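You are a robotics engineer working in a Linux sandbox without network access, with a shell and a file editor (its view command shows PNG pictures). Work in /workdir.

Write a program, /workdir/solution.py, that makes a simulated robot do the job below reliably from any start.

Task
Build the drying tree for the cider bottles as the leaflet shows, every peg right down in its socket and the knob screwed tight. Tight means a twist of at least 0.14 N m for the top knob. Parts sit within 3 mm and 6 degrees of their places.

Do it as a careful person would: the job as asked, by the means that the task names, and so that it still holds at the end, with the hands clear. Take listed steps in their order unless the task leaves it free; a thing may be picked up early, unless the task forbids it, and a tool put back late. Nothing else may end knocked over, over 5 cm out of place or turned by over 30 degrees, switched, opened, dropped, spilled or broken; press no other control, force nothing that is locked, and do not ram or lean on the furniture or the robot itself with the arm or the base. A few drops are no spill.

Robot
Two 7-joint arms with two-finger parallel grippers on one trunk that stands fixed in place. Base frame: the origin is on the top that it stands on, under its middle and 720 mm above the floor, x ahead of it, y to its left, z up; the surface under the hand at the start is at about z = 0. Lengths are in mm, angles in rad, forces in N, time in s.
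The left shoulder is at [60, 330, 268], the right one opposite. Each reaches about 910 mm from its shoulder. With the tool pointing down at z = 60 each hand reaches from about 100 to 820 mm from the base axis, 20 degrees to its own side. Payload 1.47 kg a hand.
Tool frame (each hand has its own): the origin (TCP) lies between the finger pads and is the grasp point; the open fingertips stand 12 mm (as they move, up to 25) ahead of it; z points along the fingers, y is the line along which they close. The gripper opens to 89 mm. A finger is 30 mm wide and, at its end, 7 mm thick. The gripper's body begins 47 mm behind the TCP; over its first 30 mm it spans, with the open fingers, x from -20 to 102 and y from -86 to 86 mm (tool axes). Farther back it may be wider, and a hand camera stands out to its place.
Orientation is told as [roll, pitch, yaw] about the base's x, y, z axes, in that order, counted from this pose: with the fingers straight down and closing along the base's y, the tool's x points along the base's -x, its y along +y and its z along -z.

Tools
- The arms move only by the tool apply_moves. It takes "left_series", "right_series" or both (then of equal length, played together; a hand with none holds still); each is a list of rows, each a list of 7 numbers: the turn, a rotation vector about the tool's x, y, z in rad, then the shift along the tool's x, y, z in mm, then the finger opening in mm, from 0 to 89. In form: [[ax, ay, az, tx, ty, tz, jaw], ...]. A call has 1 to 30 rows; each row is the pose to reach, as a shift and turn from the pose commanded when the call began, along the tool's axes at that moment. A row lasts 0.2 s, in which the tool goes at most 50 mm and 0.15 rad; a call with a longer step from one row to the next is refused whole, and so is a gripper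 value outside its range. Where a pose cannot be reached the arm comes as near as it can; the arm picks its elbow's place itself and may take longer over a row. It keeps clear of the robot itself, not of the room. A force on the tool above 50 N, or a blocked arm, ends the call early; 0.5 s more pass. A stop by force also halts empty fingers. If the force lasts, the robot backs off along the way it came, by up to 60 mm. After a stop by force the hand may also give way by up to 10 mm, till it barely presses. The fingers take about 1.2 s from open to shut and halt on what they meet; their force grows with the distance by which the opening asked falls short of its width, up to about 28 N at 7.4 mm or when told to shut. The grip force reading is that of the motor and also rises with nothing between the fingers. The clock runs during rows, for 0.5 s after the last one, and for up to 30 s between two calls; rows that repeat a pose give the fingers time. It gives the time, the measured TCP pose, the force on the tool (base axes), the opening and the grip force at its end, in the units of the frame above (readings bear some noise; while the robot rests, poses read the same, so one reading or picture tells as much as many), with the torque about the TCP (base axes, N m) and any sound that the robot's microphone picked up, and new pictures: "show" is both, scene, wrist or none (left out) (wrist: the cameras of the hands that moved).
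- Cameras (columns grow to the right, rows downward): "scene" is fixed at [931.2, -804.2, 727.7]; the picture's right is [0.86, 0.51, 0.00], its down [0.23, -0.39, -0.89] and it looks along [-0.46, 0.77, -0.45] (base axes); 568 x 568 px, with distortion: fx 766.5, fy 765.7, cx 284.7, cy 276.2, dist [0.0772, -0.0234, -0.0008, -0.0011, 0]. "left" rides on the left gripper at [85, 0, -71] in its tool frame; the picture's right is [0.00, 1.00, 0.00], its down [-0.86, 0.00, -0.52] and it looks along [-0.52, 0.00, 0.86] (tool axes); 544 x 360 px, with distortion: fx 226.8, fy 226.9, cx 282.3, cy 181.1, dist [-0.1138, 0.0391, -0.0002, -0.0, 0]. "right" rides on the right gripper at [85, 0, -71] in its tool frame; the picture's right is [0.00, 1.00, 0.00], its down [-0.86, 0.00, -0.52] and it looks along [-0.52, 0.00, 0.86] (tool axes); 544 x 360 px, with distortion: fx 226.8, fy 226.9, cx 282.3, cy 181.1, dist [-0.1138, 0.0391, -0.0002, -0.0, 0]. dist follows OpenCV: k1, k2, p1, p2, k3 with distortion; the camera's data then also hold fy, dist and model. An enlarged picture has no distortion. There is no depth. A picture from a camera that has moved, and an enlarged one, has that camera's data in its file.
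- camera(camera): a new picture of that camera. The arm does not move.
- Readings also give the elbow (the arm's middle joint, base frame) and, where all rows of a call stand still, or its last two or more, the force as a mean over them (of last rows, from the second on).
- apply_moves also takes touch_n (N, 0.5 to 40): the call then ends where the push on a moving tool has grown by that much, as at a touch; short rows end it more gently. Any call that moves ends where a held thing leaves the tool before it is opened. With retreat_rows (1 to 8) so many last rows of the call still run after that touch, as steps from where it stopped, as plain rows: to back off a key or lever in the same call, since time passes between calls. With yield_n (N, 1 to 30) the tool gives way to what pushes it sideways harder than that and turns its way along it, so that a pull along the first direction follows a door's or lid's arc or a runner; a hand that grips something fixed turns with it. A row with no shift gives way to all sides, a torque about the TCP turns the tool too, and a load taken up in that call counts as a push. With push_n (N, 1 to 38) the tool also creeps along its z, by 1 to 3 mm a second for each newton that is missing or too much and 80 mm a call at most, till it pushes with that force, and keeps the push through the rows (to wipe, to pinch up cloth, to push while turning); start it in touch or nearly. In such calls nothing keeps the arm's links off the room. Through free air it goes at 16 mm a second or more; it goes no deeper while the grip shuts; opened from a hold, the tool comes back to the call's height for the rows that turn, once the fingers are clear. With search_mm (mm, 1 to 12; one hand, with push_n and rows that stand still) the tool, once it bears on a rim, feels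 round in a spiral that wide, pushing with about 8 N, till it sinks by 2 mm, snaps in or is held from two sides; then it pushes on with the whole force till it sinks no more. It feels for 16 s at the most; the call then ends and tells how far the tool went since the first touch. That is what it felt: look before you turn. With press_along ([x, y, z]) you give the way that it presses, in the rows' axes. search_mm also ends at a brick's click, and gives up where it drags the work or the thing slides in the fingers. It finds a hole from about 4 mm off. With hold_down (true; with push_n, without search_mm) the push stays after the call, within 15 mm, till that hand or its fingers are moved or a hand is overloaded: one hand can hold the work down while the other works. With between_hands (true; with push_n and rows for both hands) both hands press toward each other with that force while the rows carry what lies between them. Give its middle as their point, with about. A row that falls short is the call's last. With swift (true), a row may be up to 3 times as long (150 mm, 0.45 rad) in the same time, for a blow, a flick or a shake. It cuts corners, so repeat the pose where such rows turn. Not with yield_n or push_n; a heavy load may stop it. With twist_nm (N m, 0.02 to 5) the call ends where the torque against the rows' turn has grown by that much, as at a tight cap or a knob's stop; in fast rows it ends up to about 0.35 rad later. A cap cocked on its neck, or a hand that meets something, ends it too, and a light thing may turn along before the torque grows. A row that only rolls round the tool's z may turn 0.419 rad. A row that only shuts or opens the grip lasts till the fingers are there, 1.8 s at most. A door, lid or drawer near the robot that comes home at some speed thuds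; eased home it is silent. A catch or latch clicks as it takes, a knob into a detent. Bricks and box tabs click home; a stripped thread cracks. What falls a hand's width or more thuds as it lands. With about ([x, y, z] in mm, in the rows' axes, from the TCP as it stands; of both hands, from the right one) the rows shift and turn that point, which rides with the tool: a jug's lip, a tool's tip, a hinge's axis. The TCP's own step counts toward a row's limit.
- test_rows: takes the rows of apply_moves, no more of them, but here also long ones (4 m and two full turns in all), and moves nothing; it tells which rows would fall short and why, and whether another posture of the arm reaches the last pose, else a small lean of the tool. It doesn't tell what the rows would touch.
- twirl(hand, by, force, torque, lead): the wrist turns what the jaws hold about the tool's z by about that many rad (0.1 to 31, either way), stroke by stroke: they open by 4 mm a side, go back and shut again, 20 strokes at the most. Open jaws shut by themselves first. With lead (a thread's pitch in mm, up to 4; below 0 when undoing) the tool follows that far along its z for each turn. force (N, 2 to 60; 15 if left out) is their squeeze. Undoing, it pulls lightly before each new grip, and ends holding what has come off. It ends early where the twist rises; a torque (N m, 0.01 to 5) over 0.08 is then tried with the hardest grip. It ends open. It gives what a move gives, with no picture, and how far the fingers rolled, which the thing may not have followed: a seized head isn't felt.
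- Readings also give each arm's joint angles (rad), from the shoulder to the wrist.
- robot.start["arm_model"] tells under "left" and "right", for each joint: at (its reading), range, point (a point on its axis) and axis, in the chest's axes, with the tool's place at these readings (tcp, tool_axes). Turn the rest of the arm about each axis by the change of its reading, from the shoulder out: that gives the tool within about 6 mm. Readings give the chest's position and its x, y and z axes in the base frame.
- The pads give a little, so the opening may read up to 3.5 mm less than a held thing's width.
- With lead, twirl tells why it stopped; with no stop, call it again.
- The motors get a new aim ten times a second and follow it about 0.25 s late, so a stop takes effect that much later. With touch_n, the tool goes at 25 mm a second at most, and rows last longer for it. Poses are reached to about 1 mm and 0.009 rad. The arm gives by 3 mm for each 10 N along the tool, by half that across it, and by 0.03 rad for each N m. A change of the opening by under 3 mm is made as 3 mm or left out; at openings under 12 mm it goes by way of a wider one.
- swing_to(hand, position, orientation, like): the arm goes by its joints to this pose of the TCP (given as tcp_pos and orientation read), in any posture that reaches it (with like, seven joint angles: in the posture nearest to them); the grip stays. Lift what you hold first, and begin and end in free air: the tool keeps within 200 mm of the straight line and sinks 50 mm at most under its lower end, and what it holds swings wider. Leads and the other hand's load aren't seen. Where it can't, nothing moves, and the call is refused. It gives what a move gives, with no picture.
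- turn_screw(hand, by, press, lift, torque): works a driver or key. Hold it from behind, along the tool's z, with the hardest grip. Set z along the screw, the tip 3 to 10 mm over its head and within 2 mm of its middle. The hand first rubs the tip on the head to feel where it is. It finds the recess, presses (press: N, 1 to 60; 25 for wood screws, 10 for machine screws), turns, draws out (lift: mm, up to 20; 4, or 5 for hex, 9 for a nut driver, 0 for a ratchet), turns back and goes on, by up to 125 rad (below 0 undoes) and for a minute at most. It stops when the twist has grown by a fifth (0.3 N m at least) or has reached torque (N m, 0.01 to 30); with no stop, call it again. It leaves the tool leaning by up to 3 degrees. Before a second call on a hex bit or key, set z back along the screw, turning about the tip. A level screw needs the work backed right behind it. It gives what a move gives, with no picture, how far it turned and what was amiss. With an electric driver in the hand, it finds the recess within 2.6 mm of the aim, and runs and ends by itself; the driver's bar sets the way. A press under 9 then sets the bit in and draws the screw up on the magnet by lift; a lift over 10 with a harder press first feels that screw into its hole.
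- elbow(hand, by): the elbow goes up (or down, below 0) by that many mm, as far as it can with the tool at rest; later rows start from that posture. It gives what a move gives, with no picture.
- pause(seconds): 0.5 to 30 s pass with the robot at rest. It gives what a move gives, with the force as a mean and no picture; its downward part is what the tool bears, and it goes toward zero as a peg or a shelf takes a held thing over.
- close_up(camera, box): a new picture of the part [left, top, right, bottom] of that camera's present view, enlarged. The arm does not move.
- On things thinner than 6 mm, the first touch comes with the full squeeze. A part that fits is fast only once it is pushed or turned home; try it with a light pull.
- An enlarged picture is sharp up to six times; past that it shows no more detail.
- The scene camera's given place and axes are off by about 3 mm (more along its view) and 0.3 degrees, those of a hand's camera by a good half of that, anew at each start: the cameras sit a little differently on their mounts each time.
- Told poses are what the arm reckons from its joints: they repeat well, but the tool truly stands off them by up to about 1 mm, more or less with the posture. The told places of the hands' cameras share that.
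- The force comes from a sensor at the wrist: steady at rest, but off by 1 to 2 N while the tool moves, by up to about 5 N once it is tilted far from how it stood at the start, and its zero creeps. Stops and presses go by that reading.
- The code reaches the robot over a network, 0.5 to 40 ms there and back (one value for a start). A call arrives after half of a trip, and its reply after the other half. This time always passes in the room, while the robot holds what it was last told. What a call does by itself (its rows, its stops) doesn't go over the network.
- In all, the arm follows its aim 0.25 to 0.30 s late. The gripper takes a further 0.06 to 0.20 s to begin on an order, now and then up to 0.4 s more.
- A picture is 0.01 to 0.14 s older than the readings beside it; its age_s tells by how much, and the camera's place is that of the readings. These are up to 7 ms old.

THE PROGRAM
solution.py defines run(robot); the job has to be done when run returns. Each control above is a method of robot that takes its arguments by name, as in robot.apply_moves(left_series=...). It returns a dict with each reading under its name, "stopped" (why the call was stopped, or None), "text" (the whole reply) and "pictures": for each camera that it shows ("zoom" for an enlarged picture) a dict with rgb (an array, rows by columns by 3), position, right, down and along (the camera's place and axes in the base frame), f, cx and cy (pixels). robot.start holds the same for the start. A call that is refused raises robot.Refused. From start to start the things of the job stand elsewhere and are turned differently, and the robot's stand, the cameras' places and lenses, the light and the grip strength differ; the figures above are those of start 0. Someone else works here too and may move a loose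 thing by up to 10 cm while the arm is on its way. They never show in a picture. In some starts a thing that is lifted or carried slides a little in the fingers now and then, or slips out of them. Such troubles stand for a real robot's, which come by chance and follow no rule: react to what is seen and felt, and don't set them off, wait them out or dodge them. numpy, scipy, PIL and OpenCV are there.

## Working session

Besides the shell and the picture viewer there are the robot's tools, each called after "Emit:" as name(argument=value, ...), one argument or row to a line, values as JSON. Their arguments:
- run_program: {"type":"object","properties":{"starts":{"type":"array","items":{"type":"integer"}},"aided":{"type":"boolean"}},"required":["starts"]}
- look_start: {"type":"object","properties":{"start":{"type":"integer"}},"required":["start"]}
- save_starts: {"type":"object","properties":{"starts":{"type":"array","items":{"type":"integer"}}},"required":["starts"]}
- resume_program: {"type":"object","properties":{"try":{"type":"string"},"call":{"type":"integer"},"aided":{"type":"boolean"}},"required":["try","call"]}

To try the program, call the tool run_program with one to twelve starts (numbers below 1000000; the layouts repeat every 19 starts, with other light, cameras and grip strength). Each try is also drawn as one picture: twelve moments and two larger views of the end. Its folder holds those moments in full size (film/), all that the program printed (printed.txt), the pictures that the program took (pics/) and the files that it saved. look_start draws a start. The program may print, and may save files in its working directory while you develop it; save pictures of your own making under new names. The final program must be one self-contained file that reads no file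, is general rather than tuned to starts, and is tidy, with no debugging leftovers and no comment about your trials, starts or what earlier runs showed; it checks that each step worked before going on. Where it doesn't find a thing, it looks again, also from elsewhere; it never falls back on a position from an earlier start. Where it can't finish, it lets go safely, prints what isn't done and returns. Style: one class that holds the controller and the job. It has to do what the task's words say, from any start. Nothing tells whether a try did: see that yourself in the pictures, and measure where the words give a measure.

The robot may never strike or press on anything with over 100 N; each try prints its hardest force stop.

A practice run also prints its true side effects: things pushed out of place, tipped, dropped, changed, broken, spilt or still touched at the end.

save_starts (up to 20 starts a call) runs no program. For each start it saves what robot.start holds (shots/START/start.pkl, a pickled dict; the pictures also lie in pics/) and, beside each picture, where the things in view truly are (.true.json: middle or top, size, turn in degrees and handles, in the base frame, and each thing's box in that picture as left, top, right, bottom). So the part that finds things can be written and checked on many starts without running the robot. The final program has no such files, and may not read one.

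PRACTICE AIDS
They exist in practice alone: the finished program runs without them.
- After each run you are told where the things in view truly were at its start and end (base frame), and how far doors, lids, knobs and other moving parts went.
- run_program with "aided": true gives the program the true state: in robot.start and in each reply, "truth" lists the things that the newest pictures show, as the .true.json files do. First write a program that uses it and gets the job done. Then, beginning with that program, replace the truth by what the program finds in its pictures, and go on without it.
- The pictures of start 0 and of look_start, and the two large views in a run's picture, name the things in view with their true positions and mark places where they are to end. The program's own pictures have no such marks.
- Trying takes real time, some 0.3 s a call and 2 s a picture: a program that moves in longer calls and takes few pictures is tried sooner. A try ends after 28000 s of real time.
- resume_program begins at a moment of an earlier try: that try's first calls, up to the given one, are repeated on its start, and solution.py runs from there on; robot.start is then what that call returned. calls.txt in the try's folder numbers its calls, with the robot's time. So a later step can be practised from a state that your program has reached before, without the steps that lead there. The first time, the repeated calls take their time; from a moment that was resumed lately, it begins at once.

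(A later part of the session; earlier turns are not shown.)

```bash
cd /workdir && cat src/e_see.py
```

```text
    # ------------------------------------------------------------------ seeing

    def view(self, camera, picture):
        axes = Rotation.from_matrix([picture["right"], picture["down"], picture["along"]]).as_matrix().T
        view = dict(camera=camera, f=np.array([picture["f"], picture.get("fy", picture["f"])]),
                    c=np.array([picture["cx"], picture["cy"]]), dist=picture.get("dist", (0, 0)),
                    image=cv2.GaussianBlur(picture["rgb"].astype(np.float32) / 255, (0, 0), 0.7))
        return seen_from(view, frame(picture["position"], axes) @ self.mount[camera])

    def wide(self, camera):
        view = self.view(camera, self.call("camera", camera=camera)["pictures"][camera])
        return dict(view, table=table_colour(view))

    def zoom(self, hand, names, margin=15.0, form=None):
        """An enlarged picture of the parts, with a margin round them."""
        lens, tool = self.lens[hand]
        points = np.vstack([place(self.where(name), (form or shape_of(name))["edges"][:, 0]) for name in names])
        points = (points[:, None] + margin * np.vstack([np.eye(3), -np.eye(3)])).reshape(-1, 3)
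        size = np.array(lens["image"].shape[1::-1])
        pixels = np.clip(project(lens, place(tool @ inverse(self.pose(hand)), points)), 0, size)
        half = np.maximum(np.ptp(pixels, axis=0) / 2, size / 10)
        middle = np.clip((pixels.min(0) + pixels.max(0)) / 2, half, size - half)
        corners = np.clip([middle - half, middle + half], 0, size).astype(int)
        return self.view(hand, self.call("close_up", camera=hand, box=corners.ravel().tolist())["pictures"]["zoom"])

    def screened(self, view, name):
        """The view with the solids that may hide a part in it: the other parts, the fingers and the other arm."""
        solids = self.capsules("solids", [name])
        for hand in HANDS:
            if hand != view["camera"]:
                solids += [(p - 0.8 * r * Z, p + 0.8 * r * Z, r) for p, _, r in self.balls(hand)]
                continue
            half = self.state[hand + "_grip_width"] / 2
            tip = 25 - 13 * (half / 44.5) ** 2
            solids += placed(self.pose(hand), [rod for side in (-1, 1) for rod in (
                *(((x, side * (half + 5), tip - 40), (x, side * (half + 5), tip + 1), 6.5) for x in (-10, 0, 10)),
                *(((x, side * (half + 12), tip - 60), (x, side * (half + 10), tip - 6), 7) for x in (-9, 9)),
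                ((0, side * (half + 22), tip - 32), (0, side * 45, -65), 19))])
        return dict(view, screens=solids)

    def standing(self, name):
        """A part's pose, set upright at the height of what it stands on."""
        pose = self.where(name)
        height = {"dish": HUB_TOP, "red": HUB_TOP + TIER_H, "green": HUB_TOP + 2 * TIER_H}.get(self.parts[name][0], 0)
        return upright((*pose[:2, 3], height), yaw_of(pose))

    def measure(self, view, name, span=14.0, form=None):
        """Looks for a standing part within span of where it is thought to be and notes its pose."""
        form, pose, view = form or shape_of(name), self.standing(name), self.screened(view, name)
        step = max(1.5, span / 8)
        steps, play = np.arange(-span, span + 0.1, step), form["period"] / 2 if form["period"] <= SIXTH else span / 90
        turns = np.linspace(-play, play, 2 * int(np.ceil(play * form["size"] / step / 1.5)) + 1)
        found = best_pose(view, form, [rolled(pose, angle) for angle in turns], step,
                          lattice(steps, steps, (0,)).reshape(-1, 3))
        sway = 0.003 if self.parts[name][0] == "table" else 0.008
        found, share = fit([view], form, found, found, (5, 5, 2, sway, sway, 0.1), step)
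        if share < 0.5:
            return False
        self.note(name, rolled(found, wrap(yaw_of(found) - yaw_of(pose), form["period"] or np.pi)
                               + yaw_of(pose) - yaw_of(found)))
        if self.parts[name][0] == "table":
            self.ground[name] = found
        return True

    def measure_lean(self, view, peg):
        """Notes how a peg leans in its rack."""
        rack, local = self.parts[peg]
        pose = self.where(rack) @ frame(np.round(local[:3, 3] / 26) * 26 * (1, 1, 0) + 6 * Z)
        view, pivot = self.screened(view, peg), ahead(pose, 12)
        leans = lattice(*[np.linspace(-0.1, 0.1, 9)] * 2, (0,)).reshape(-1, 3)
        for poses in ([pose], [pivot @ frame(axes=turn(lean)) @ frame(Z * -12) for lean in leans]):
            found = best_pose(view, SHAPES["peg"], poses, 2.0)
            found, share = fit([view], SHAPES["peg"], found, pivot, (0.5, 0.5, 0.3, 0.02, 0.02, 1e-3), 2.0)
            if share > 0.45:
                self.note(peg, found)
                return
        self.note(peg, pose)

    def measure_load(self, view, hand):
        """Notes how the held part sits in the fingers: it may have slid down between the pads."""
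        name, = self.on(hand)
        form, pose, view = shape_of(name), self.where(name), self.screened(view, name)
        anchor = self.pose(hand) @ frame(axes=turn(-Y * grip_tilt(inverse(self.parts[name][1]))))
        slid = best_pose(view, form, [ahead(pose, -mm) for mm in range(4, 38, 2)], 2.0)
        (pose, share), (slid, its_share) = (
            fit([view], form, guess, anchor, (0.5, 0.5, 2, 0.004, 0.008, 0.02), 1.5) for guess in (pose, slid))
        if its_share > share + 0.1:
            self.note(name, slid)
        elif share > 0.45:
            self.note(name, pose)

    def spot(self, hand):
        """Looks for the missing parts in all that a hand's camera sees."""
        view = self.wide(hand)
        for name, poses in [(name, self.candidates(view, name)) for name in self.missing]:
            last = self.where(name)
            for pose in poses:
                turned = wrap(yaw_of(pose) - yaw_of(last), np.pi) if kind_of(name) == "rack" else 0.0
                self.note(name, upright(pose[:3, 3], yaw_of(last) + turned))
                if (self.circle(name) if self.upset and name in FALLEN
                        else self.measure(self.zoom(hand, [name], 25), name, 24)):
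                    self.missing.remove(name)
                    break
            else:
                self.note(name, last)

    def candidates(self, view, name, within=500.0):
        """The best places at which a view suggests a missing part is, leaving out the robot and the other racks."""
        taken = [self.where(other) for other in self.on("table")
                 if other not in self.missing and (kind_of(other) == kind_of(name) or not self.upset)]
        robot = [solid for solid in self.screened(view, name)["screens"] if solid[0][2] > 150] + MAST
        return [pose for pose in likely_places(view, kind_of(name))
                if all(distance(pose, other) > 60 for other in taken)
                and (name not in self.ground or distance(pose, self.where(name)) < within)
                and not hidden(place(pose, [Z * 25]), view["eye"], robot)[0]][:3]

    def circle(self, name):
        """Looks from three sides at a part that may lie anyhow about where it is noted. Says whether it is there."""
        try:
            hand = self.hover(self.where(name)[:3, 3], 260)
            self.set_jaw(hand, 89)
            wide = self.wide(hand)
            near = self.candidates(wide, name, 90)
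            if not near:
                return False
            self.note(name, near[0])
            views = []
            for _ in range(3):
                if views:
                    self.hover(near[0][:3, 3], 260, hand, views)
                views.append(dict(self.screened(self.zoom(hand, [name], 45), name), table=wide["table"]))
        except RuntimeError:
            return False
        pose, share = fit_fallen(views, name, place(near[0], Z * 25), self.dice)
        if share < 0.42:
            return False
        self.note(name, pose)
        if tilt_of(pose) < 0.2 and pose[2, 3] < 4 and self.measure(views[-1], name, 8):
            self.fallen.discard(name)
        else:
            self.fallen.add(name)
            self.ground["fallen " + name] = pose @ frame(SHAPES[name]["body"].mean(0))
        return True

    def hover(self, point, height, hand=None, views=()):
        """Brings a hand's camera over a point, or to its side where that is out of reach or has given a view.

        Returns which hand that is.
        """
        hand = hand or ("left" if point[1] > 0 else "right")
        offsets = [(back, side, roll) for back, side in VANTAGES for roll in ROLLS]
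        courses = [[frame(point, turn(Z * roll) @ DOWN) @ frame((back, side, -height))] for back, side, roll in offsets]
        lens, tool = self.lens[hand]
        eyes = np.array([place(pose @ inverse(tool), lens["eye"]) for pose, in courses])
        repeats = sum(np.maximum(0, 170 - np.linalg.norm(eyes - view["eye"], axis=1)) for view in views)
        self.approach(hand, courses, extra=np.array([np.hypot(back + 50, side) for back, side, _ in offsets]) / 60
                      + repeats / 15)
        return hand

    def find(self, hands=HANDS):
        """Looks for the missing parts: from where the hands are, where the scene camera suggests, and all over."""
        for hand in hands:
            if self.missing:
                self.spot(hand)
        if not self.missing:
            return
        scene = self.wide("scene")
        hints = [self.where(name) for name in self.missing if name in self.ground]
        hints += [pose for name in self.missing for pose in self.candidates(scene, name)[:1]]
        for point in [hint[:3, 3] for hint in hints] + SURVEY:
            try:
                self.spot(self.hover(point, 390))
            except RuntimeError:
                continue
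            if not self.missing:
                return
        self.upset = True
        raise RuntimeError("not found: " + ", ".join(self.missing))

    def sight(self, hand, name):
        """Measures a part, or the rack that it stands in, from where the hand is. Says whether it was there."""
        holder = self.parts[name][0]
        if kind_of(holder) != "rack":
            return self.measure(self.zoom(hand, [name]), name)
        view = self.zoom(hand, [name, holder], 8)
        if not self.measure(view, holder):
            return False
        self.measure_lean(view, name)
        return True

    def inspect(self, hand, name):
        """Measures a part from above, searching for it if it has been moved."""
        for _ in range(3):
            lowest = self.lowest(name)
            if lowest in self.missing:
                self.find([hand])
            height = max([place(self.where(other), Z * 130)[2] for other in self.parts if self.lowest(other) == lowest])
            self.hover(self.where(name)[:3, 3] * (1, 1, 0), height + (150 if self.on(hand) else 100), hand)
            if self.sight(hand, name) and (name != "dish" or self.read_hub(hand)):
                return
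            self.missing.append(lowest)
        raise RuntimeError(f"can't make out the {name}")

    def read_hub(self, hand):
        """Measures how the dish's spigot is turned."""
        dish = self.where("dish")
        if not self.measure(self.zoom(hand, ["dish"], 8, SHAPES["hub"]), "dish", 4.5, SHAPES["hub"]):
            return False
        self.note("dish", rolled(dish, yaw_of(self.where("dish")) - yaw_of(dish)))
        return True

    def calibrate(self, hand):
        """Finds the error of a hand camera's told pose from views of the dish at several heights and rolls."""
        stops = ((240, 0), (240, 2.1), (135, 3.2), (135, 1.6), (135, 0))
        courses = [[frame(self.where("dish")[:3, 3] + up * Z, turn(Z * (roll + by)) @ DOWN) for up, by in stops]
                   for roll in ROLLS]
        views = []
        for pose in courses[self.approach(hand, courses)]:
            self.move(hand, pose)
            view = self.zoom(hand, ["dish"], 8)
            if not self.measure(view, "dish"):
                self.lose("dish")
            views.append(self.screened(view, "dish"))
        mount, share = fit_mount(views, SHAPES["dish"], self.standing("dish"))
        if share < 0.5:
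            raise RuntimeError(f"the {hand} camera's views of the dish disagree")
        self.mount[hand] = self.mount[hand] @ mount
```

```bash
cd /workdir && cat src/f_job.py src/z_run.py
```

```text
    # ------------------------------------------------------------------ handling parts

    def lose(self, name):
        self.missing.append(self.lowest(name))
        raise RuntimeError(f"the {name} is not where it was")

    def check_load(self, hand):
        for name in self.on(hand):
            if abs(self.state[hand + "_grip_width"] - GRIPS[kind_of(name)][1]) > 4 or self.state[hand + "_grasp_force"] < 8:
                self.note(name, upright(self.where(name)[:3, 3] * (1, 1, 0), 0.0), "table")
                self.missing += [name] if name in FALLEN else []
                self.upset = True
                raise RuntimeError(f"the {name} slipped out of the {hand} hand")

    def holding(self, names):
        """The hand that holds one of these parts, and which; or None twice."""
        return next(((self.parts[name][0], name) for name in names if self.parts[name][0] in HANDS), (None, None))

    def pick_courses(self, name, pose, tilt):
        return [[ahead(pose, up) @ grip_on(name, tilt, roll) for up in (85, 0, 140)] for roll in ROLLS]

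    def put_courses(self, name, seats, grip):
        rolls = (0, STROKE / 2, STROKE, STROKE / 2) if name == "knob" else (0,)
        return [[poised(name, seat) @ grip, *(rolled(seat @ grip, roll) for roll in rolls),
                 ahead(seat @ grip, -85)] for seat in seats]

    def efforts(self, hand, name, poses, putting):
        """For each pose and tilt: the cost of taking the part from there, or of putting it there."""
        courses = [course for pose in poses for tilt in TILTS for course in (
            self.put_courses(name, [rolled(pose, roll) for roll in ROLLS], grip_on(name, tilt)) if putting
            else self.pick_courses(name, pose, tilt))]
        jaw, self.jaw[hand] = self.jaw[hand], GRIPS[kind_of(name)][2]
        cost = self.postures(hand, courses, name, alone=True)[1]
        self.jaw[hand] = jaw
        return cost.reshape(len(poses), len(TILTS), -1).min(2) + 5 * np.abs(TILTS)

    def choose(self, name, seat, hands=HANDS, most_tilt=1.0):
        """The hand and the tilt that suit both where a part is and where it goes."""
        cost = np.array([self.efforts(hand, name, [self.where(name)], False)[0]
                         + self.efforts(hand, name, [seat], True)[0] for hand in hands])
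        cost += NO_WAY * (np.abs(TILTS) > most_tilt)
        if cost.min() >= NO_WAY:
            raise RuntimeError(f"the {name} or its place is out of reach")
        hand, tilt = np.unravel_index(cost.argmin(), cost.shape)
        return hands[hand], TILTS[tilt]

    def better_hand(self, name, courses, jaw, extra=0.0):
        """The hand that suits the courses better. Its fingers are opened so wide."""
        jaws, self.jaw = self.jaw, dict.fromkeys(HANDS, jaw)
        cost = {hand: (self.postures(hand, courses, name, alone=True)[1] + extra).min() for hand in HANDS}
        hand, self.jaw = min(HANDS, key=lambda hand: cost[hand] - (hand == self.at_work)), jaws
        self.set_jaw(hand, jaw)
        return hand

    def reach_for(self, hand, name, courses):
        """Brings the open fingers round a part. It is measured on the way down, in case it has been moved."""
        self.set_jaw(hand, GRIPS[kind_of(name)][2])
        grip = inverse(self.where(name)) @ courses[self.approach(hand, courses, name)][1]
        for up in (85, 45):
            self.move(hand, ahead(self.where(name), up) @ grip)
            if not self.sight(hand, name):
                self.lose(name)
        self.move(hand, ahead(self.where(name), 40) @ grip, settle=0)
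        self.move(hand, self.where(name) @ grip, pace=5, touch_n=6)

    def grasp(self, hand, name, height):
        """Shuts the fingers on a part at this height on it."""
        if abs(self.set_jaw(hand, 0) - GRIPS[kind_of(name)][1]) > 3:
            self.lose(name)
        held = inverse(self.pose(hand)) @ self.where(name)
        self.parts[name] = hand, shifted(held, -Y * place(held, Z * height))

    def fetch(self, name, hand, tilt):
        """Picks a standing part up."""
        self.reach_for(hand, name, self.pick_courses(name, self.where(name), tilt))
        self.grasp(hand, name, GRIPS[kind_of(name)][0])
        self.move(hand, shifted(self.pose(hand), 35 * self.where(name)[:3, 2]), pace=10, settle=0)
        self.move(hand, shifted(self.pose(hand), 105 * Z))

    def pick_up(self, name):
        """Picks a fallen part up, leaning the hand toward the part's top as far as there is room."""
        pose, form = self.where(name), SHAPES[name]
        heights, tools = zip(*fallen_grips(name, pose))
        courses, tilts = [[ahead(tool, -85), tool] for tool in tools], np.array([tilt_of(inverse(pose) @ tool) for tool in tools])
        balls = np.array(HAND_BALLS)
        room = gap_to_capsules(np.array([place(tool, balls[:, :3]) for tool in tools]), placed(pose, form["hull"]))
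        extra = 15 * (np.pi - tilts) + NO_WAY * (room < balls[:, 3]).any(1)
        hand = self.better_hand(name, courses, GRIPS[name][1] + 22, extra)
        chosen = self.approach(hand, courses, name, extra)
        self.move(hand, ahead(tools[chosen], -45), settle=0)
        if self.line(hand, tools[chosen], pace=5, touch_n=5):
            self.lose(name)
        self.grasp(hand, name, heights[chosen])
        lifted = shifted(self.pose(hand), 25 * Z)
        self.move(hand, lifted, pace=10)
        ways = [[shifted(lifted, way * mm) for mm in (35, 70, 110)] for way in (Z, -lifted[:3, 2])]
        self.move(hand, min(ways, key=lambda way: self.postures(hand, [[stop] for stop in way])[1].sum())[-1])

    def take(self, name, seat):
        """Gets a tier or the knob into a hand, held as its seat needs. Returns that hand."""
        most_tilt = 1.0
        for _ in range(9):
            hand = self.holding([name])[0]
            if not hand and name in self.fallen:
                self.pick_up(name)
            elif not hand:
                self.fetch(name, *self.choose(name, seat, HANDS, most_tilt))
            elif name in self.fallen or name == "knob" and abs(grip_tilt(inverse(self.parts[name][1]))) > 0.1:
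                self.set_down(hand, name)
                most_tilt = 0.0 if name == "knob" else 1.0
                if name in self.fallen:
                    self.missing.append(name)
                    self.find([hand])
            else:
                return hand
        raise RuntimeError(f"can't get a good hold of the {name}")

    def carry(self, hand, name, pose):
        self.move(hand, pose @ inverse(self.parts[name][1]))

    def bring(self, hand, name, base, seats):
        """Lines the held part up just over one of the seats on the base, and returns that seat."""
        entry = ENTRY[kind_of(name)]
        for _ in range(3):
            last = self.where(base)
            courses = self.put_courses(name, [last @ seat for seat in seats], inverse(self.parts[name][1]))
            seat = seats[self.approach(hand, courses, name)]
            for _ in range(3):
                self.carry(hand, name, poised(name, self.where(base) @ seat))
                view = self.zoom(hand, [name, base], 10)
                self.measure_load(view, hand)
                if not self.measure(view, base) or distance(last, self.where(base)) > 12:
                    break
                if distance(self.where(name), poised(name, self.where(base) @ seat)) < 3:
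                    self.carry(hand, name, ahead(self.where(base) @ seat, entry + 8))
                    return self.where(base) @ seat
            self.inspect(hand, base)
        raise RuntimeError(f"can't line up the {name} with the {base}")

    def push_down(self, hand, seat, grip, push):
        """Goes down a seat's axis till the hand pushes so hard. Returns how far short of the seat that is."""
        self.line(hand, ahead(seat, -3 - ARM_GIVE * push) @ grip, pace=2, touch_n=push)
        return (inverse(seat @ grip) @ self.pose(hand))[2, 3] / grip[2, 2]

    def lower(self, hand, name, seat, push):
        return self.push_down(hand, seat, inverse(self.parts[name][1]), push)

    def insert(self, hand, name, seat, push):
        """Lowers the held part, feeling round for the way in if it lands on the rim. Returns how short it stays."""
        rim, short = ENTRY[kind_of(name)] - 5, self.lower(hand, name, seat, push)
        if short > rim:
            self.line(hand, self.pose(hand), push_n=10, search_mm=4, press_along=(-self.parts[name][1][:3, 2]).tolist())
            short = (inverse(seat) @ self.where(name))[2, 3]
        if short > rim:
            raise RuntimeError(f"the {name} does not go into its place")
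        return short

    def release(self, hand, name, holder, pose):
        """Lets go of a part that sits at this pose and draws the hand back."""
        self.note(name, pose, holder)
        self.set_jaw(hand, GRIPS[kind_of(name)][2])
        self.move(hand, ahead(self.pose(hand), -85))

    def set_down(self, hand, name):
        """Stands the held part on a free part of the table, or lays it there if it is held too badly for that."""
        dish, body, held = self.where("dish")[:3, 3], shape_of(name)["body"], self.parts[name][1]
        spots = np.array([dish + share * (pose[:3, 3] - dish) for pose in self.ground.values()
                          for share in (0.6, 0.8, 1.0)]) * (1, 1, 0)
        spots = spots[np.linalg.norm(spots - dish, axis=1) > 140]
        effort = np.minimum(self.efforts(hand, name, [frame(spot) for spot in spots], False)[:, 0], 100)
        rests = [(np.eye(4), 0)]
        if name in self.fallen:
            poses = [frame(axes=turn(Y * lean) @ DOWN @ held[:3, :3]) for lean in LEANS]
            rests += [(pose, 200) for pose in poses if abs(tilt_of(pose) - FALLEN[name][1]) < 0.1]
        seats, extra, others = [], [], self.capsules("hull", [name])
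        for (spot, cost), (rest, its_cost), roll in product(zip(spots, effort), rests, ROLLS):
            points = place(rolled(np.eye(4), roll) @ rest, body)
            at = spot - (*points.mean(0)[:2], points[:, 2].min())
            if gap_to_capsules(points + at, others).min() > 18:
                seats.append(upright(at, roll) @ rest)
                extra.append(cost + its_cost)
        if not seats:
            raise RuntimeError(f"there is no room to set the {name} down")
        grip = inverse(held)
        courses = [[shifted(seat, 85 * Z) @ grip, seat @ grip, ahead(seat @ grip, -85)] for seat in seats]
        seat = seats[self.approach(hand, courses, name, np.array(extra))]
        self.carry(hand, name, shifted(seat, 35 * Z))
        self.line(hand, shifted(seat, -8 * Z) @ grip, pace=2, touch_n=4)
        self.release(hand, name, "table", seat)

    def check_down(self, hand, name):
        """Looks whether a tier or the knob is right down on its base."""
        if not self.measure(self.zoom(hand, [name]), name, 6):
            self.inspect(hand, name)
        if abs(self.where(name)[2, 3] - self.standing(name)[2, 3]) > 2.5:
            raise RuntimeError(f"the {name} is not right down")

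    # ------------------------------------------------------------------ the job

    def get_ready(self):
        for hand in HANDS:
            self.calibrate(hand)
        self.inspect("right", "dish")

    def put_tier(self, name):
        """Sets a tier on its spigot."""
        base, seat = SEATS[name]
        if self.parts[name][0] != base:
            hand = self.take(name, self.where(base) @ seat)
            seat = self.bring(hand, name, base, [rolled(seat, k * SIXTH) for k in range(6)])
            if self.insert(hand, name, seat, 10) > 4:
                raise RuntimeError(f"the {name} tier does not go on its spigot")
            self.release(hand, name, base, seat)
        self.check_down(self.at_work, name)

    def put_pegs(self, tier):
        while self.proud or self.free_sockets(tier):
            if self.proud:
                self.press_home(self.proud, tier)
            else:
                self.put_peg(tier)

    def free_sockets(self, tier):
        taken = [self.parts[peg][1] for peg in self.on(tier) if peg in PEGS]
        return [k for k in range(6) if all(distance(socket_seat(k), peg) > 10 for peg in taken)]

    def next_peg(self, tier):
        """Shares the loose pegs out to the free sockets. Returns the hardest job on this tier: peg, socket, hand."""
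        pegs = self.on("rack 0") + self.on("rack 1")
        sockets = [(name, k) for name in ("red", "green") for k in self.free_sockets(name)]
        if len(pegs) < len(sockets):
            raise RuntimeError("a peg has been dropped")
        taking = np.array([[self.efforts(hand, peg, [self.where(peg)], False)[0] for peg in pegs] for hand in HANDS])
        parts, putting = dict(self.parts), []
        for name, k in sockets:
            if name != tier:
                self.parts.update(green=SEATS["green"], knob=SEATS["knob"])
            putting.append([self.efforts(hand, pegs[0], [self.where(name) @ socket_seat(k)], True)[0] for hand in HANDS])
        self.parts = parts
        cost = (taking[:, :, None] + np.swapaxes(putting, 0, 1)[:, None]).min(3)
        cost[HANDS.index(self.at_work)] -= 0.5
        pairs = [(i, j) for i, j in zip(*linear_sum_assignment(cost.min(0))) if sockets[j][0] == tier]
        i, j = max(pairs, key=lambda pair: cost[(slice(None), *pair)].min())
        return pegs[i], sockets[j][1], HANDS[cost[:, i, j].argmin()]

    def put_peg(self, tier):
        """Pushes a peg into a socket as hard as the fingers can without its sliding in them."""
        hand, peg = self.holding(PEGS)
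        sockets = self.free_sockets(tier)
        if not hand:
            peg, k, hand = self.next_peg(tier)
            self.fetch(peg, *self.choose(peg, self.where(tier) @ socket_seat(k), [hand]))
            sockets = [k]
        seat = self.bring(hand, peg, tier, [rolled(socket_seat(k), roll) for k in sockets for roll in ROLLS])
        if not -2.5 < self.insert(hand, peg, seat, 16) < 1.0:
            self.proud = peg
        self.release(hand, peg, tier, seat)

    def press_home(self, peg, tier):
        """Presses on a peg's top with the palm, and feels how far it still stands out."""
        palms = [palm_on_peg(tilt, roll) for tilt in TILTS for roll in ROLLS]
        seat, extra = self.where(peg), 5 * np.abs(np.repeat(TILTS, len(ROLLS)))
        courses = [[ahead(ahead(seat, 25) @ palm, -70), ahead(seat, 25) @ palm, seat @ palm] for palm in palms]
        hand = self.better_hand(peg, courses, GRIPS["peg"][2], extra)
        palm = palms[self.approach(hand, courses, peg, extra)]
        if not self.sight(hand, tier):
            self.lose(tier)
        seat = self.where(peg)
        for push in (28, 38):
            self.move(hand, ahead(seat, 25) @ palm)
            short = self.push_down(hand, seat, palm, push)
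            self.move(hand, shifted(self.pose(hand), 30 * seat[:3, 2]))
            if short < 1.5:
                break
        self.move(hand, self.way_out)
        if not -6 < short < 2.5:
            raise RuntimeError(f"the {peg} is not right down in its socket")
        self.proud = None

    def put_knob(self):
        """Screws the knob onto the green tier's stud."""
        seat = SEATS["knob"][1]
        if self.parts["knob"][0] == "green":
            hand = self.at_work
            self.reach_for(hand, "knob", self.put_courses(
                "knob", [rolled(self.where("knob"), roll) for roll in ROLLS], grip_on("knob", 0.0)))
        else:
            hand = self.take("knob", self.where("green") @ seat)
            self.lower(hand, "knob", self.bring(hand, "knob", "green", [rolled(seat, roll) for roll in ROLLS]), 4)
            self.note("knob", self.where("knob"), "green")
        self.tighten(hand)
        self.release(hand, "knob", "green", self.where("green") @ seat)
        self.check_down(hand, "knob")

    def tighten(self, hand):
        """Turns the knob stroke by stroke, following it down its thread, till it takes the full twist."""
        start, left = self.pose(hand), self.parts["knob"][1][2, 3] - TIER_H
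        for strokes in range(1, 25):
            reply = self.call("twirl", hand=hand, by=STROKE, force=20, torque=KNOB_TORQUE, lead=THREAD_PITCH)
            self.jaw[hand] = reply[hand + "_grip_width"]
            if "torque asked" in reply["text"]:
                return
            self.move(hand, ahead(start, min(strokes * STROKE / (2 * np.pi) * THREAD_PITCH, left)))
        raise RuntimeError("the knob does not get tight")

    def twist_of(self, tier):
        """How far a tier is turned from its place in the tree."""
        return wrap(yaw_of(self.where(tier)) - yaw_of(self.where("dish")) - SIXTH / 2 * (tier == "red"), SIXTH)

    def centre_tiers(self):
        """Turns the tiers to the middle of their play. The green one takes the red one along."""
        for _ in range(3):
            courses = [[ahead(rolled(self.where("green"), roll), TIER_H + up) @ frame(axes=DOWN) for up in (85, 1)]
                       for roll in ROLLS]
            hand = self.better_hand("green", courses, GRIPS["green"][2])
            self.approach(hand, courses, "green")
            if not (self.sight(hand, "red") and self.sight(hand, "green")):
                self.lose("green")
            red = self.twist_of("red")
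            if max(abs(red), abs(self.twist_of("green"))) < 0.035:
                return
            self.reach_for(hand, "green", courses)
            self.set_jaw(hand, 0)
            middle = rolled(self.pose(hand), self.twist_of("green"))
            if abs(red) > 0.02:
                self.line(hand, rolled(middle, np.sign(red) * SPIGOT_PLAY))
            self.line(hand, middle)
            self.release(hand, "green", "red", rolled(self.where("green"), -self.twist_of("green")))

    def back_out(self):
        """Takes the hand at work back to where it went in."""
        hand = self.at_work
        if self.way_out is not None:
            self.shunned.append(self.way_out)
            if not self.on(hand) and not self.jaw[hand]:
                self.set_jaw(hand, min(89.0, self.state[hand + "_grip_width"] + 24))
            self.line(hand, self.way_out, pace=15)

    def attempt(self, step, *arguments):
        """Does a step, trying afresh after a setback. Says whether it is done."""
        for tried in range(8):
            try:
                if tried:
                    self.back_out()
                self.find([self.at_work] if self.at_work else HANDS)
                step(*arguments)
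                return True
            except (RuntimeError, self.robot.Refused) as setback:
                print("Setback:", setback)
        return False

    def clear_hands(self):
        self.make_way(self.at_work, [])

    def build(self):
        steps = [("finding the parts", self.get_ready), ("the red tier", self.put_tier, "red"),
                 ("the red tier's pegs", self.put_pegs, "red"), ("the green tier", self.put_tier, "green"),
                 ("the knob", self.put_knob), ("the green tier's pegs", self.put_pegs, "green"),
                 ("centring the tiers", self.centre_tiers), ("parking the hands", self.clear_hands)]
        for i, (_, *step) in enumerate(steps):
            if not self.attempt(*step):
                print("Not done:", ", ".join(step[0] for step in steps[i:]))
                return


def run(robot):
    BottleTree(robot).build()
```

```bash
cd /workdir && cat dev/build.sh dev/dbg.py dev/full.py dev/dropy.py dev/sk.sh && ls dev && ls
```

```text
#!/bin/bash
# build.sh [dbg]  -> solution.py
cd /workdir
if [ -n "$1" ]; then cat src/{a_head,b_shapes,c_class,c_kin,d_move,e_see,f_job}.py dev/dbg.py dev/$1.py > solution.py
else cat src/{a_head,b_shapes,c_class,c_kin,d_move,e_see,f_job,z_run}.py > solution.py; fi
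python -m py_compile solution.py && wc -l solution.py


import pickle, time, os
LOG = open('log.txt', 'w')
np.set_printoptions(suppress=True, precision=2, linewidth=220)
def log(*a): print(*a, file=LOG, flush=True)
TRUE = {'dish': 'drip dish', 'red': 'red tier', 'green': 'green tier', 'knob': 'top knob', 'peg': 'bottle peg'}
KEYS = ('jaw', 'mount', 'missing', 'parts', 'ground', 'at_work', 'proud', 'way_out', 'shunned', 'upset', 'fallen')
class Halt(Exception): pass
class D(BottleTree):
    n = 0; views = 0; keep = True; halt_on_slip = False
    def __init__(s, robot, state=None):
        if 'left' not in robot.start['pictures'] or 'right' not in robot.start['pictures']:
            robot.start['pictures'] = {h: robot.camera(camera=h)['pictures'][h] for h in HANDS}
        BottleTree.__init__(s, robot)
        if state: s.__dict__.update(pickle.load(open('/workdir/runs/' + state, 'rb')))
    def dump(s): pickle.dump({k: getattr(s, k) for k in KEYS if hasattr(s, k)}, open(f'state{s.n:03d}.pkl', 'wb'))
    def call(s, control, **a):
        s.n += 1
        try: r = BottleTree.call(s, control, **a)
        except s.robot.Refused as e: log(s.n, 'REFUSED', control, str(e)[:300]); s.n -= 0; raise
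        h = a.get('hand') or ('left' if 'left_series' in a else 'right')
        if control not in ('camera', 'close_up'):
            extra = [l.replace('the force on the tool changed by as much as was asked', 'TOUCH').split('; the commanded pose')[0] for l in r['text'].split('\n') if l and not l.startswith(('left', 'right', 'chest', 't:'))]
            log(f'  {s.n}', r['t'], control[:5], h[0], {k: v for k, v in a.items() if 'series' not in k and k not in ('hand', 'like', 'orientation', 'position', 'press_along', 'lead', 'force', 'torque')} or '',
                r[h + '_tcp_pos'], r[h + '_orientation'], 'F', r[h + '_contact_force'], 'w', r[h + '_grip_width'], r[h + '_grasp_force'], str(extra)[:400] if extra else '',
                *((s.joints(h), r['stopped']) if control == 'twirl' else ()))
        return r
    def truth(s): return [(t['name'], t['centre'], t['yaw'], t['tilt']) for t in s.state.get('truth') or []]
    def err(s, name):
        k = kind_of(name); T = [t for t in s.state.get('truth') or [] if t['name'] == TRUE.get(k)]
        if not T: return ''
        mid = {'dish': 35, 'red': 67.5, 'green': 62.5, 'knob': 18, 'peg': 60}[k]; p = s.where(name); c = place(p, Z * mid)
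        t = min(T, key=lambda t: np.linalg.norm(c - t['centre']))
        y = '' if k == 'peg' else '%.1f' % np.degrees(wrap(yaw_of(p) - np.radians(t['yaw'] + 30 * (k == 'dish')), SIXTH / (1 + (k == 'knob'))))
        return f"err {c - t['centre']} yaw {y} tilt {np.degrees(tilt_of(p)):.1f}/{t['tilt']}"
    def save(s, view, name, form=None):
        if not s.keep: return
        s.views += 1
        im = (view['image'] * 255).astype(np.uint8); im = cv2.resize(im, None, fx=2, fy=2, interpolation=cv2.INTER_CUBIC)
        pts = outline(s.screened(view, name), form or shape_of(name), s.where(name))[0]
        for u in project(view, pts): cv2.circle(im, tuple(int(x) for x in np.round((u + .5) * 2 - .5)), 1, (255, 255, 0), -1)
        cv2.imwrite(f'v{s.n:03d}_{name.replace(" ", "")}.jpg', im[..., ::-1], [cv2.IMWRITE_JPEG_QUALITY, 80])
    def case(s, view, name, kind):
        v = dict(view, image=cv2.imencode('.png', np.round(view['image'] * 255).astype(np.uint8))[1])
        pickle.dump(dict(view=v, name=name, state={k: x for k, x in s.state.items() if k not in ('pictures', 'text', 'arm_model')}, **{k: getattr(s, k) for k in KEYS if hasattr(s, k)}, arms=s.arms), open(f'case{s.n:03d}_{kind}.pkl', 'wb'))
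    def measure(s, view, name, span=14.0, form=None):
        old = s.where(name); ok = BottleTree.measure(s, view, name, span, form); p = s.where(name)
        if not ok: s.case(view, name, 'miss')
        log(f'  {s.n} measure', name, ok, 'share %.2f' % SHARES[-1], p[:3, 3], 'yaw %.1f' % np.degrees(yaw_of(p)), 'moved', p[:3, 3] - old[:3, 3], s.err(name)); s.save(view, name, form); return ok
    def measure_lean(s, view, peg):
        r = BottleTree.measure_lean(s, view, peg); log(f'  {s.n} lean', peg, 'share %.2f' % SHARES[-1], s.err(peg)); s.save(view, peg); return r
    def measure_load(s, view, hand):
        name = s.on(hand)[0]; s.case(view, name, 'load'); old = s.parts[name][1]; BottleTree.measure_load(s, view, hand); ok = ''; d = s.parts[name][1] @ inverse(old)
        log(f'  {s.n} load', name, ok, 'shares', np.array(SHARES[-2:]), 'slid', d[:3, 3], np.degrees(Rotation.from_matrix(d[:3, :3]).as_rotvec()), s.err(name)); s.save(view, name); return ok
    def travel(s, hand, courses, joints, cost):
        i = BottleTree.travel(s, hand, courses, joints, cost); log('  travel', hand, 'cost %.1f' % cost[i], 'posture off', abs(s.joints(hand) - joints[i, 0]).max().round(2)); return i
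    def check_load(s, hand):
        held = s.on(hand); parts = dict(s.parts)
        try: BottleTree.check_load(s, hand)
        except RuntimeError as e:
            log(s.n, 'SLIP', e, s.state['text'][-300:]); after, s.parts = s.parts, parts; s.dump(); s.parts = after
            if s.halt_on_slip:
                s.call('pause', seconds=2)
                for c in ('scene', *HANDS): s.call('camera', camera=c); log('  truth', c, s.truth())
                raise Halt(f'{e} at call {s.n - 4}')
            raise
SHARES = []
_fit = fit
def fit(*a):
    r = _fit(*a); SHARES.append(r[1]); return r
_ff = fit_fallen; NF = [0]
def fit_fallen(views, kind, near, dice):
    p, share = _ff(views, kind, near, dice); NF[0] += 1; log('  fit_fallen', NF[0], kind, near, 'share %.2f' % share, p[:3, 3], 'tilt %.0f' % np.degrees(tilt_of(p))); ims = []
    for v in views:
        im = (v['image'] * 255).astype(np.uint8)
        for u in project(v, outline(v, SHAPES[kind], p)[0]): cv2.circle(im, tuple(int(x) for x in np.round(u)), 1, (255, 255, 0), -1)
        ims.append(cv2.resize(im, (544, 360)))
    cv2.imwrite(f'fall{NF[0]:02d}_{kind}.jpg', np.hstack(ims)[..., ::-1])
    pickle.dump(dict(views=[dict(v, image=cv2.imencode('.png', np.round(v['image'] * 255).astype(np.uint8))[1]) for v in views], kind=kind, near=near, pose=p, share=share), open(f'fall{NF[0]:02d}_{kind}.pkl', 'wb'))
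    return p, share
def _wrap(name):
    f = getattr(BottleTree, name)
    def g(s, *a, **k):
        if name == 'find' and not s.missing: return
        log(f'{s.n} t={s.state["t"]} {name}', *[x for x in a if not isinstance(x, np.ndarray) and not isinstance(x, list)])
        if name in ('put_tier', 'put_peg', 'put_knob', 'centre_tiers', 'press_home', 'pick_up', 'find', 'set_down'): s.dump()
        try: r = f(s, *a, **k)
        except RuntimeError as e: log(f'{s.n} FAIL in {name}:', e); raise
        if name == 'calibrate': log('mount', s.mount[a[0]][:3, 3], 1e3 * Rotation.from_matrix(s.mount[a[0]][:3, :3]).as_rotvec())
        if name == 'circle': log('  circle', r, s.where(a[0])[:3, 3], s.err(a[0]), s.fallen)
        if name == 'push_down': log('  short %.1f' % r)
        if name == 'centre_tiers': log('  twists', np.degrees([s.twist_of('red'), s.twist_of('green')]), s.truth()[:3])
        return r
    setattr(D, name, g)
for _n in 'circle pick_up take find calibrate inspect put_tier put_peg put_knob fetch bring push_down release set_down press_home tighten centre_tiers back_out'.split(): _wrap(_n)
def run(robot):
    j = D(robot); j.halt_on_slip = True; t0 = time.process_time()
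    try: j.build()
    except Halt as e: print('HALT', e)
    print('calls', j.n, 't', j.state['t'], 'cpu %.0f' % (time.process_time() - t0))
class S(D):
    keep = False; pegs = False; todo = ('red', 'green', 'knob')
    def let_fall(s, hand, name, when):
        if s.plan.get(name) != when: return
        del s.plan[name]; log('DROP', name, when, s.where(name)[:3, 3]); s.drops.append(f'{name}@{when}')
        BottleTree.set_jaw(s, hand, 89); BottleTree.set_jaw(s, hand, 0); s.check_load(hand)
    def bring(s, hand, name, base, seats):
        s.let_fall(hand, name, 'lift')
        if s.plan.get(name) == 'way':
            top, goal = s.where(name)[:3, 3], poised(name, s.where(base) @ seats[0])[:3, 3]; at = top + s.rng.uniform(0.2, 0.7) * (goal - top) + 20 * Z
            try: s.approach(hand, [[upright(at, r) @ inverse(s.parts[name][1])] for r in ROLLS], name)
            except RuntimeError: pass
            s.way_out = None; s.let_fall(hand, name, 'way')
        return D.bring(s, hand, name, base, seats)
    def measure_load(s, view, hand):
        s.let_fall(hand, s.on(hand)[0], 'poised'); return D.measure_load(s, view, hand)
    def put_pegs(s, tier):
        if s.pegs and tier == 'red': D.put_pegs(s, tier)
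    def free_sockets(s, tier): return D.free_sockets(s, tier)
    def centre_tiers(s): pass
    def tighten(s, hand): raise Halt('knob on the stud')
def run(robot):
    j = S(robot); j.drops = []; j.rng = np.random.default_rng(int(robot.start['pictures']['scene']['rgb'].sum()))
    j.plan = {n: j.rng.choice(['lift', 'way', 'way', 'poised']) for n in j.todo}; t0 = time.process_time()
    try: j.build()
    except Halt as e: print('HALT', e)
    print(j.drops, 'calls', j.n, 't', j.state['t'], 'cpu %.0f' % (time.process_time() - t0))
#!/bin/bash
# skeleton of a log: sk.sh RUN [from] [to]
grep -v -E '^  [0-9]+ [0-9.]+ (apply|swing)|^  travel' /workdir/runs/$1/log.txt | cut -c1-${4:-190} | sed -n "${2:-1},${3:-400}p"
base.py
build.sh
col.py
collect.py
dbg.py
dbg0.py
droplib.py
dropx.py
dropy.py
e1.py
e2.py
fit4.py
fit_geo.py
fit_geo2.py
fit_geo3.py
full.py
grid.py
jlib.py
lib.py
mont.py
ov.py
p1.py
p1_init.py
p2.py
p3.py
pole.py
reach.py
reach2.py
sk.sh
slipx.py
t_cal.py
t_coarse.py
t_cost.py
t_drop0.py
t_drop1.py
t_drop2.py
t_fit.py
t_load.py
t_load2.py
t_member.py
t_plan.py
t_self.py
t_show.py
t_sock.py
t_sock2.py
t_sock3.py
t_sock4.py
top.py
top2.py
vis0.py
x1.py
x2.py
x3.py
x4.py
x5.py
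__pycache__
dev
old
pics
runs
shots
solution.py
src
start0
tmp
```

```bash
cd /workdir && cat dev/lib.py dev/t_plan.py dev/droplib.py
```

```text
import pickle,json,time,sys,glob,os
ORDER='a_head b_shapes c_class c_kin d_move e_see f_job'.split()
exec(compile(''.join(open(f'/workdir/src/{n}.py').read() for n in ORDER),'lib_src','exec'))
sys.path.insert(0,'/workdir/dev'); from mont import mont
np.set_printoptions(suppress=True,precision=2,linewidth=200)
class Rb:
    class Refused(Exception): pass
def truth_of(i):
    T={}
    for cam in('scene','left','right'):
        for t in json.load(open(f'/workdir/shots/{i}/pics/000_{cam}.true.json'))['things']: T[t['name'],tuple(t['centre'])]=t
    return list(T.values())
def true_poses(T):
    out={}
    for n,m in(('dish','drip dish'),('red','red tier'),('green','green tier'),('knob','top knob')):
        for t in T:
            if t['name']==m: out[n]=upright((*t['centre'][:2],t['foot_top_z'][0]),np.radians(t['yaw']+(30 if n=='dish' else 0)))
    pegs=[t for t in T if t['name']=='bottle peg']
    if len(pegs)==12:
        pegs.sort(key=lambda t:t['centre'][0]+2*t['centre'][1])
        for k in(0,1):
            g=pegs[6*k:6*k+6]; out[f'rack {k}']=upright(np.mean([t['centre'] for t in g],0)*(1,1,0),np.radians(g[0]['yaw']))
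    return out
def mk(i,cls=None):
    r=Rb(); r.start=pickle.load(open(f'/workdir/shots/{i}/start.pkl','rb')); return (cls or BottleTree)(r)
def draw(view,pts,s=2,col=(255,255,0),im=None):
    if im is None: im=cv2.resize((view['image']*255).astype(np.uint8),None,fx=s,fy=s,interpolation=cv2.INTER_CUBIC)
    for u in project(view,pts): cv2.circle(im,tuple(int(x) for x in np.round((u+.5)*s-.5)),1,col,-1)
    return im
exec(open('dev/lib.py').read())
class S(BottleTree):
    notes=None
    def setq(s,h,q):
        T=s.tool_at(h,q)[0]; s.state[h+'_joint angles']=q; s.state[h+'_tcp_pos']=T[:3,3]; s.state[h+'_orientation']=Rotation.from_matrix(T[:3,:3]@DOWN).as_euler('xyz')
    def call(s,c,**a):
        s.n+=1
        if c=='swing_to': s.setq(a['hand'],np.array(a['like'])); s.sw+=1
        if c=='apply_moves':
            h='left' if 'left_series' in a else 'right'; P=s.pose(h); q=s.joints(h)[None]
            r=np.array(a[h+'_series'][-1]); q,ok=s.solve(h,(P@frame(r[3:6],turn(r[:3])))[None],q,15); s.setq(h,q[0])
            s.state[h+'_grip_width']=r[6] if r[6] else s.w; s.state[h+'_grasp_force']=25
        return dict(s.state,stopped=None,text='torque asked')
    def screened(s,v,n): return v
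    def zoom(s,*a,**k): return dict(axes=np.eye(3))
    def measure(s,*a,**k): return True
    measure_load=measure_lean=measure
    def calibrate(s,hand):
        stops = ((240, 0), (240, 2.1), (135, 3.2), (135, 1.6), (135, 0))
        courses = [[frame(s.where("dish")[:3, 3] + up * Z, turn(Z * (roll + by)) @ DOWN) for up, by in stops] for roll in ROLLS]
        for pose in courses[s.approach(hand, courses)]: s.move(hand, pose)
    def fetch(s,n,h,t): s.w=GRIPS[kind_of(n)][1]; s.notes.append(f'{h[0].upper()}{n.replace("peg ","")}'+(f'/{t}' if t else '')); BottleTree.fetch(s,n,h,t)
    def push_down(s,h,seat,grip,push):
        s.move(h,seat@grip)
        if push==28 and abs(grip_tilt(grip))>0.1: s.notes.append('p%.1f'%grip_tilt(grip))
        return 1.2 if push==16 else 0
    def travel(s,h,courses,joints,cost):
        try: i=BottleTree.travel(s,h,courses,joints,cost)
        except RuntimeError:
            k=cost.argmin(); o=HANDS[h=='left']; print('travel',s.notes,h,np.sort(cost)[:3],joints[k,0],courses[k][0][:3,3],s.clearance(h,np.vstack([s.joints(h),joints[k]])),s.joints(o),s.postures(h,courses,(s.on(h)+[None])[0],alone=True)[1].min()); raise
        if cost[i]>10: s.notes.append(f'[{cost[i]:.0f}]')
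        return i
    def twist_of(s,t): return 0.05
for i in map(int,sys.argv[1:]):
    j=mk(i,S); j.notes=[]; j.n=j.sw=0; P=true_poses(truth_of(i))
    if len(P)<6: P=true_poses(pickle.load(open(f'tmp/truth{i}.pkl','rb')))
    for n,p in P.items(): j.note(n,p); j.ground[n]=p
    j.missing=[]; t0=time.time()
    j.build()
    print(i,'%.0fs'%(time.time()-t0),j.n,j.sw,' '.join(j.notes),flush=True)
exec(open('/workdir/dev/lib.py').read())
def unpack(v): return dict(v,image=cv2.imdecode(v['image'],-1).astype(np.float32)/255)
def load_drop(f):
    c=pickle.load(open(f,'rb')); j=BottleTree.__new__(BottleTree); j.__dict__.update({k:v for k,v in c.items() if k in('jaw','mount','missing','parts','ground','at_work','state','arms')}); j.dice=np.random.default_rng(0)
    c['views']=[unpack(v) for v in c['views']]; c['wides']=[unpack(v) for v in c['wides']]; c['first']=unpack(c['first']); c['file']=f
    return j,c
def drops(kind): return sorted(glob.glob(f'/workdir/runs/*/drop*_{kind}.pkl'))
```

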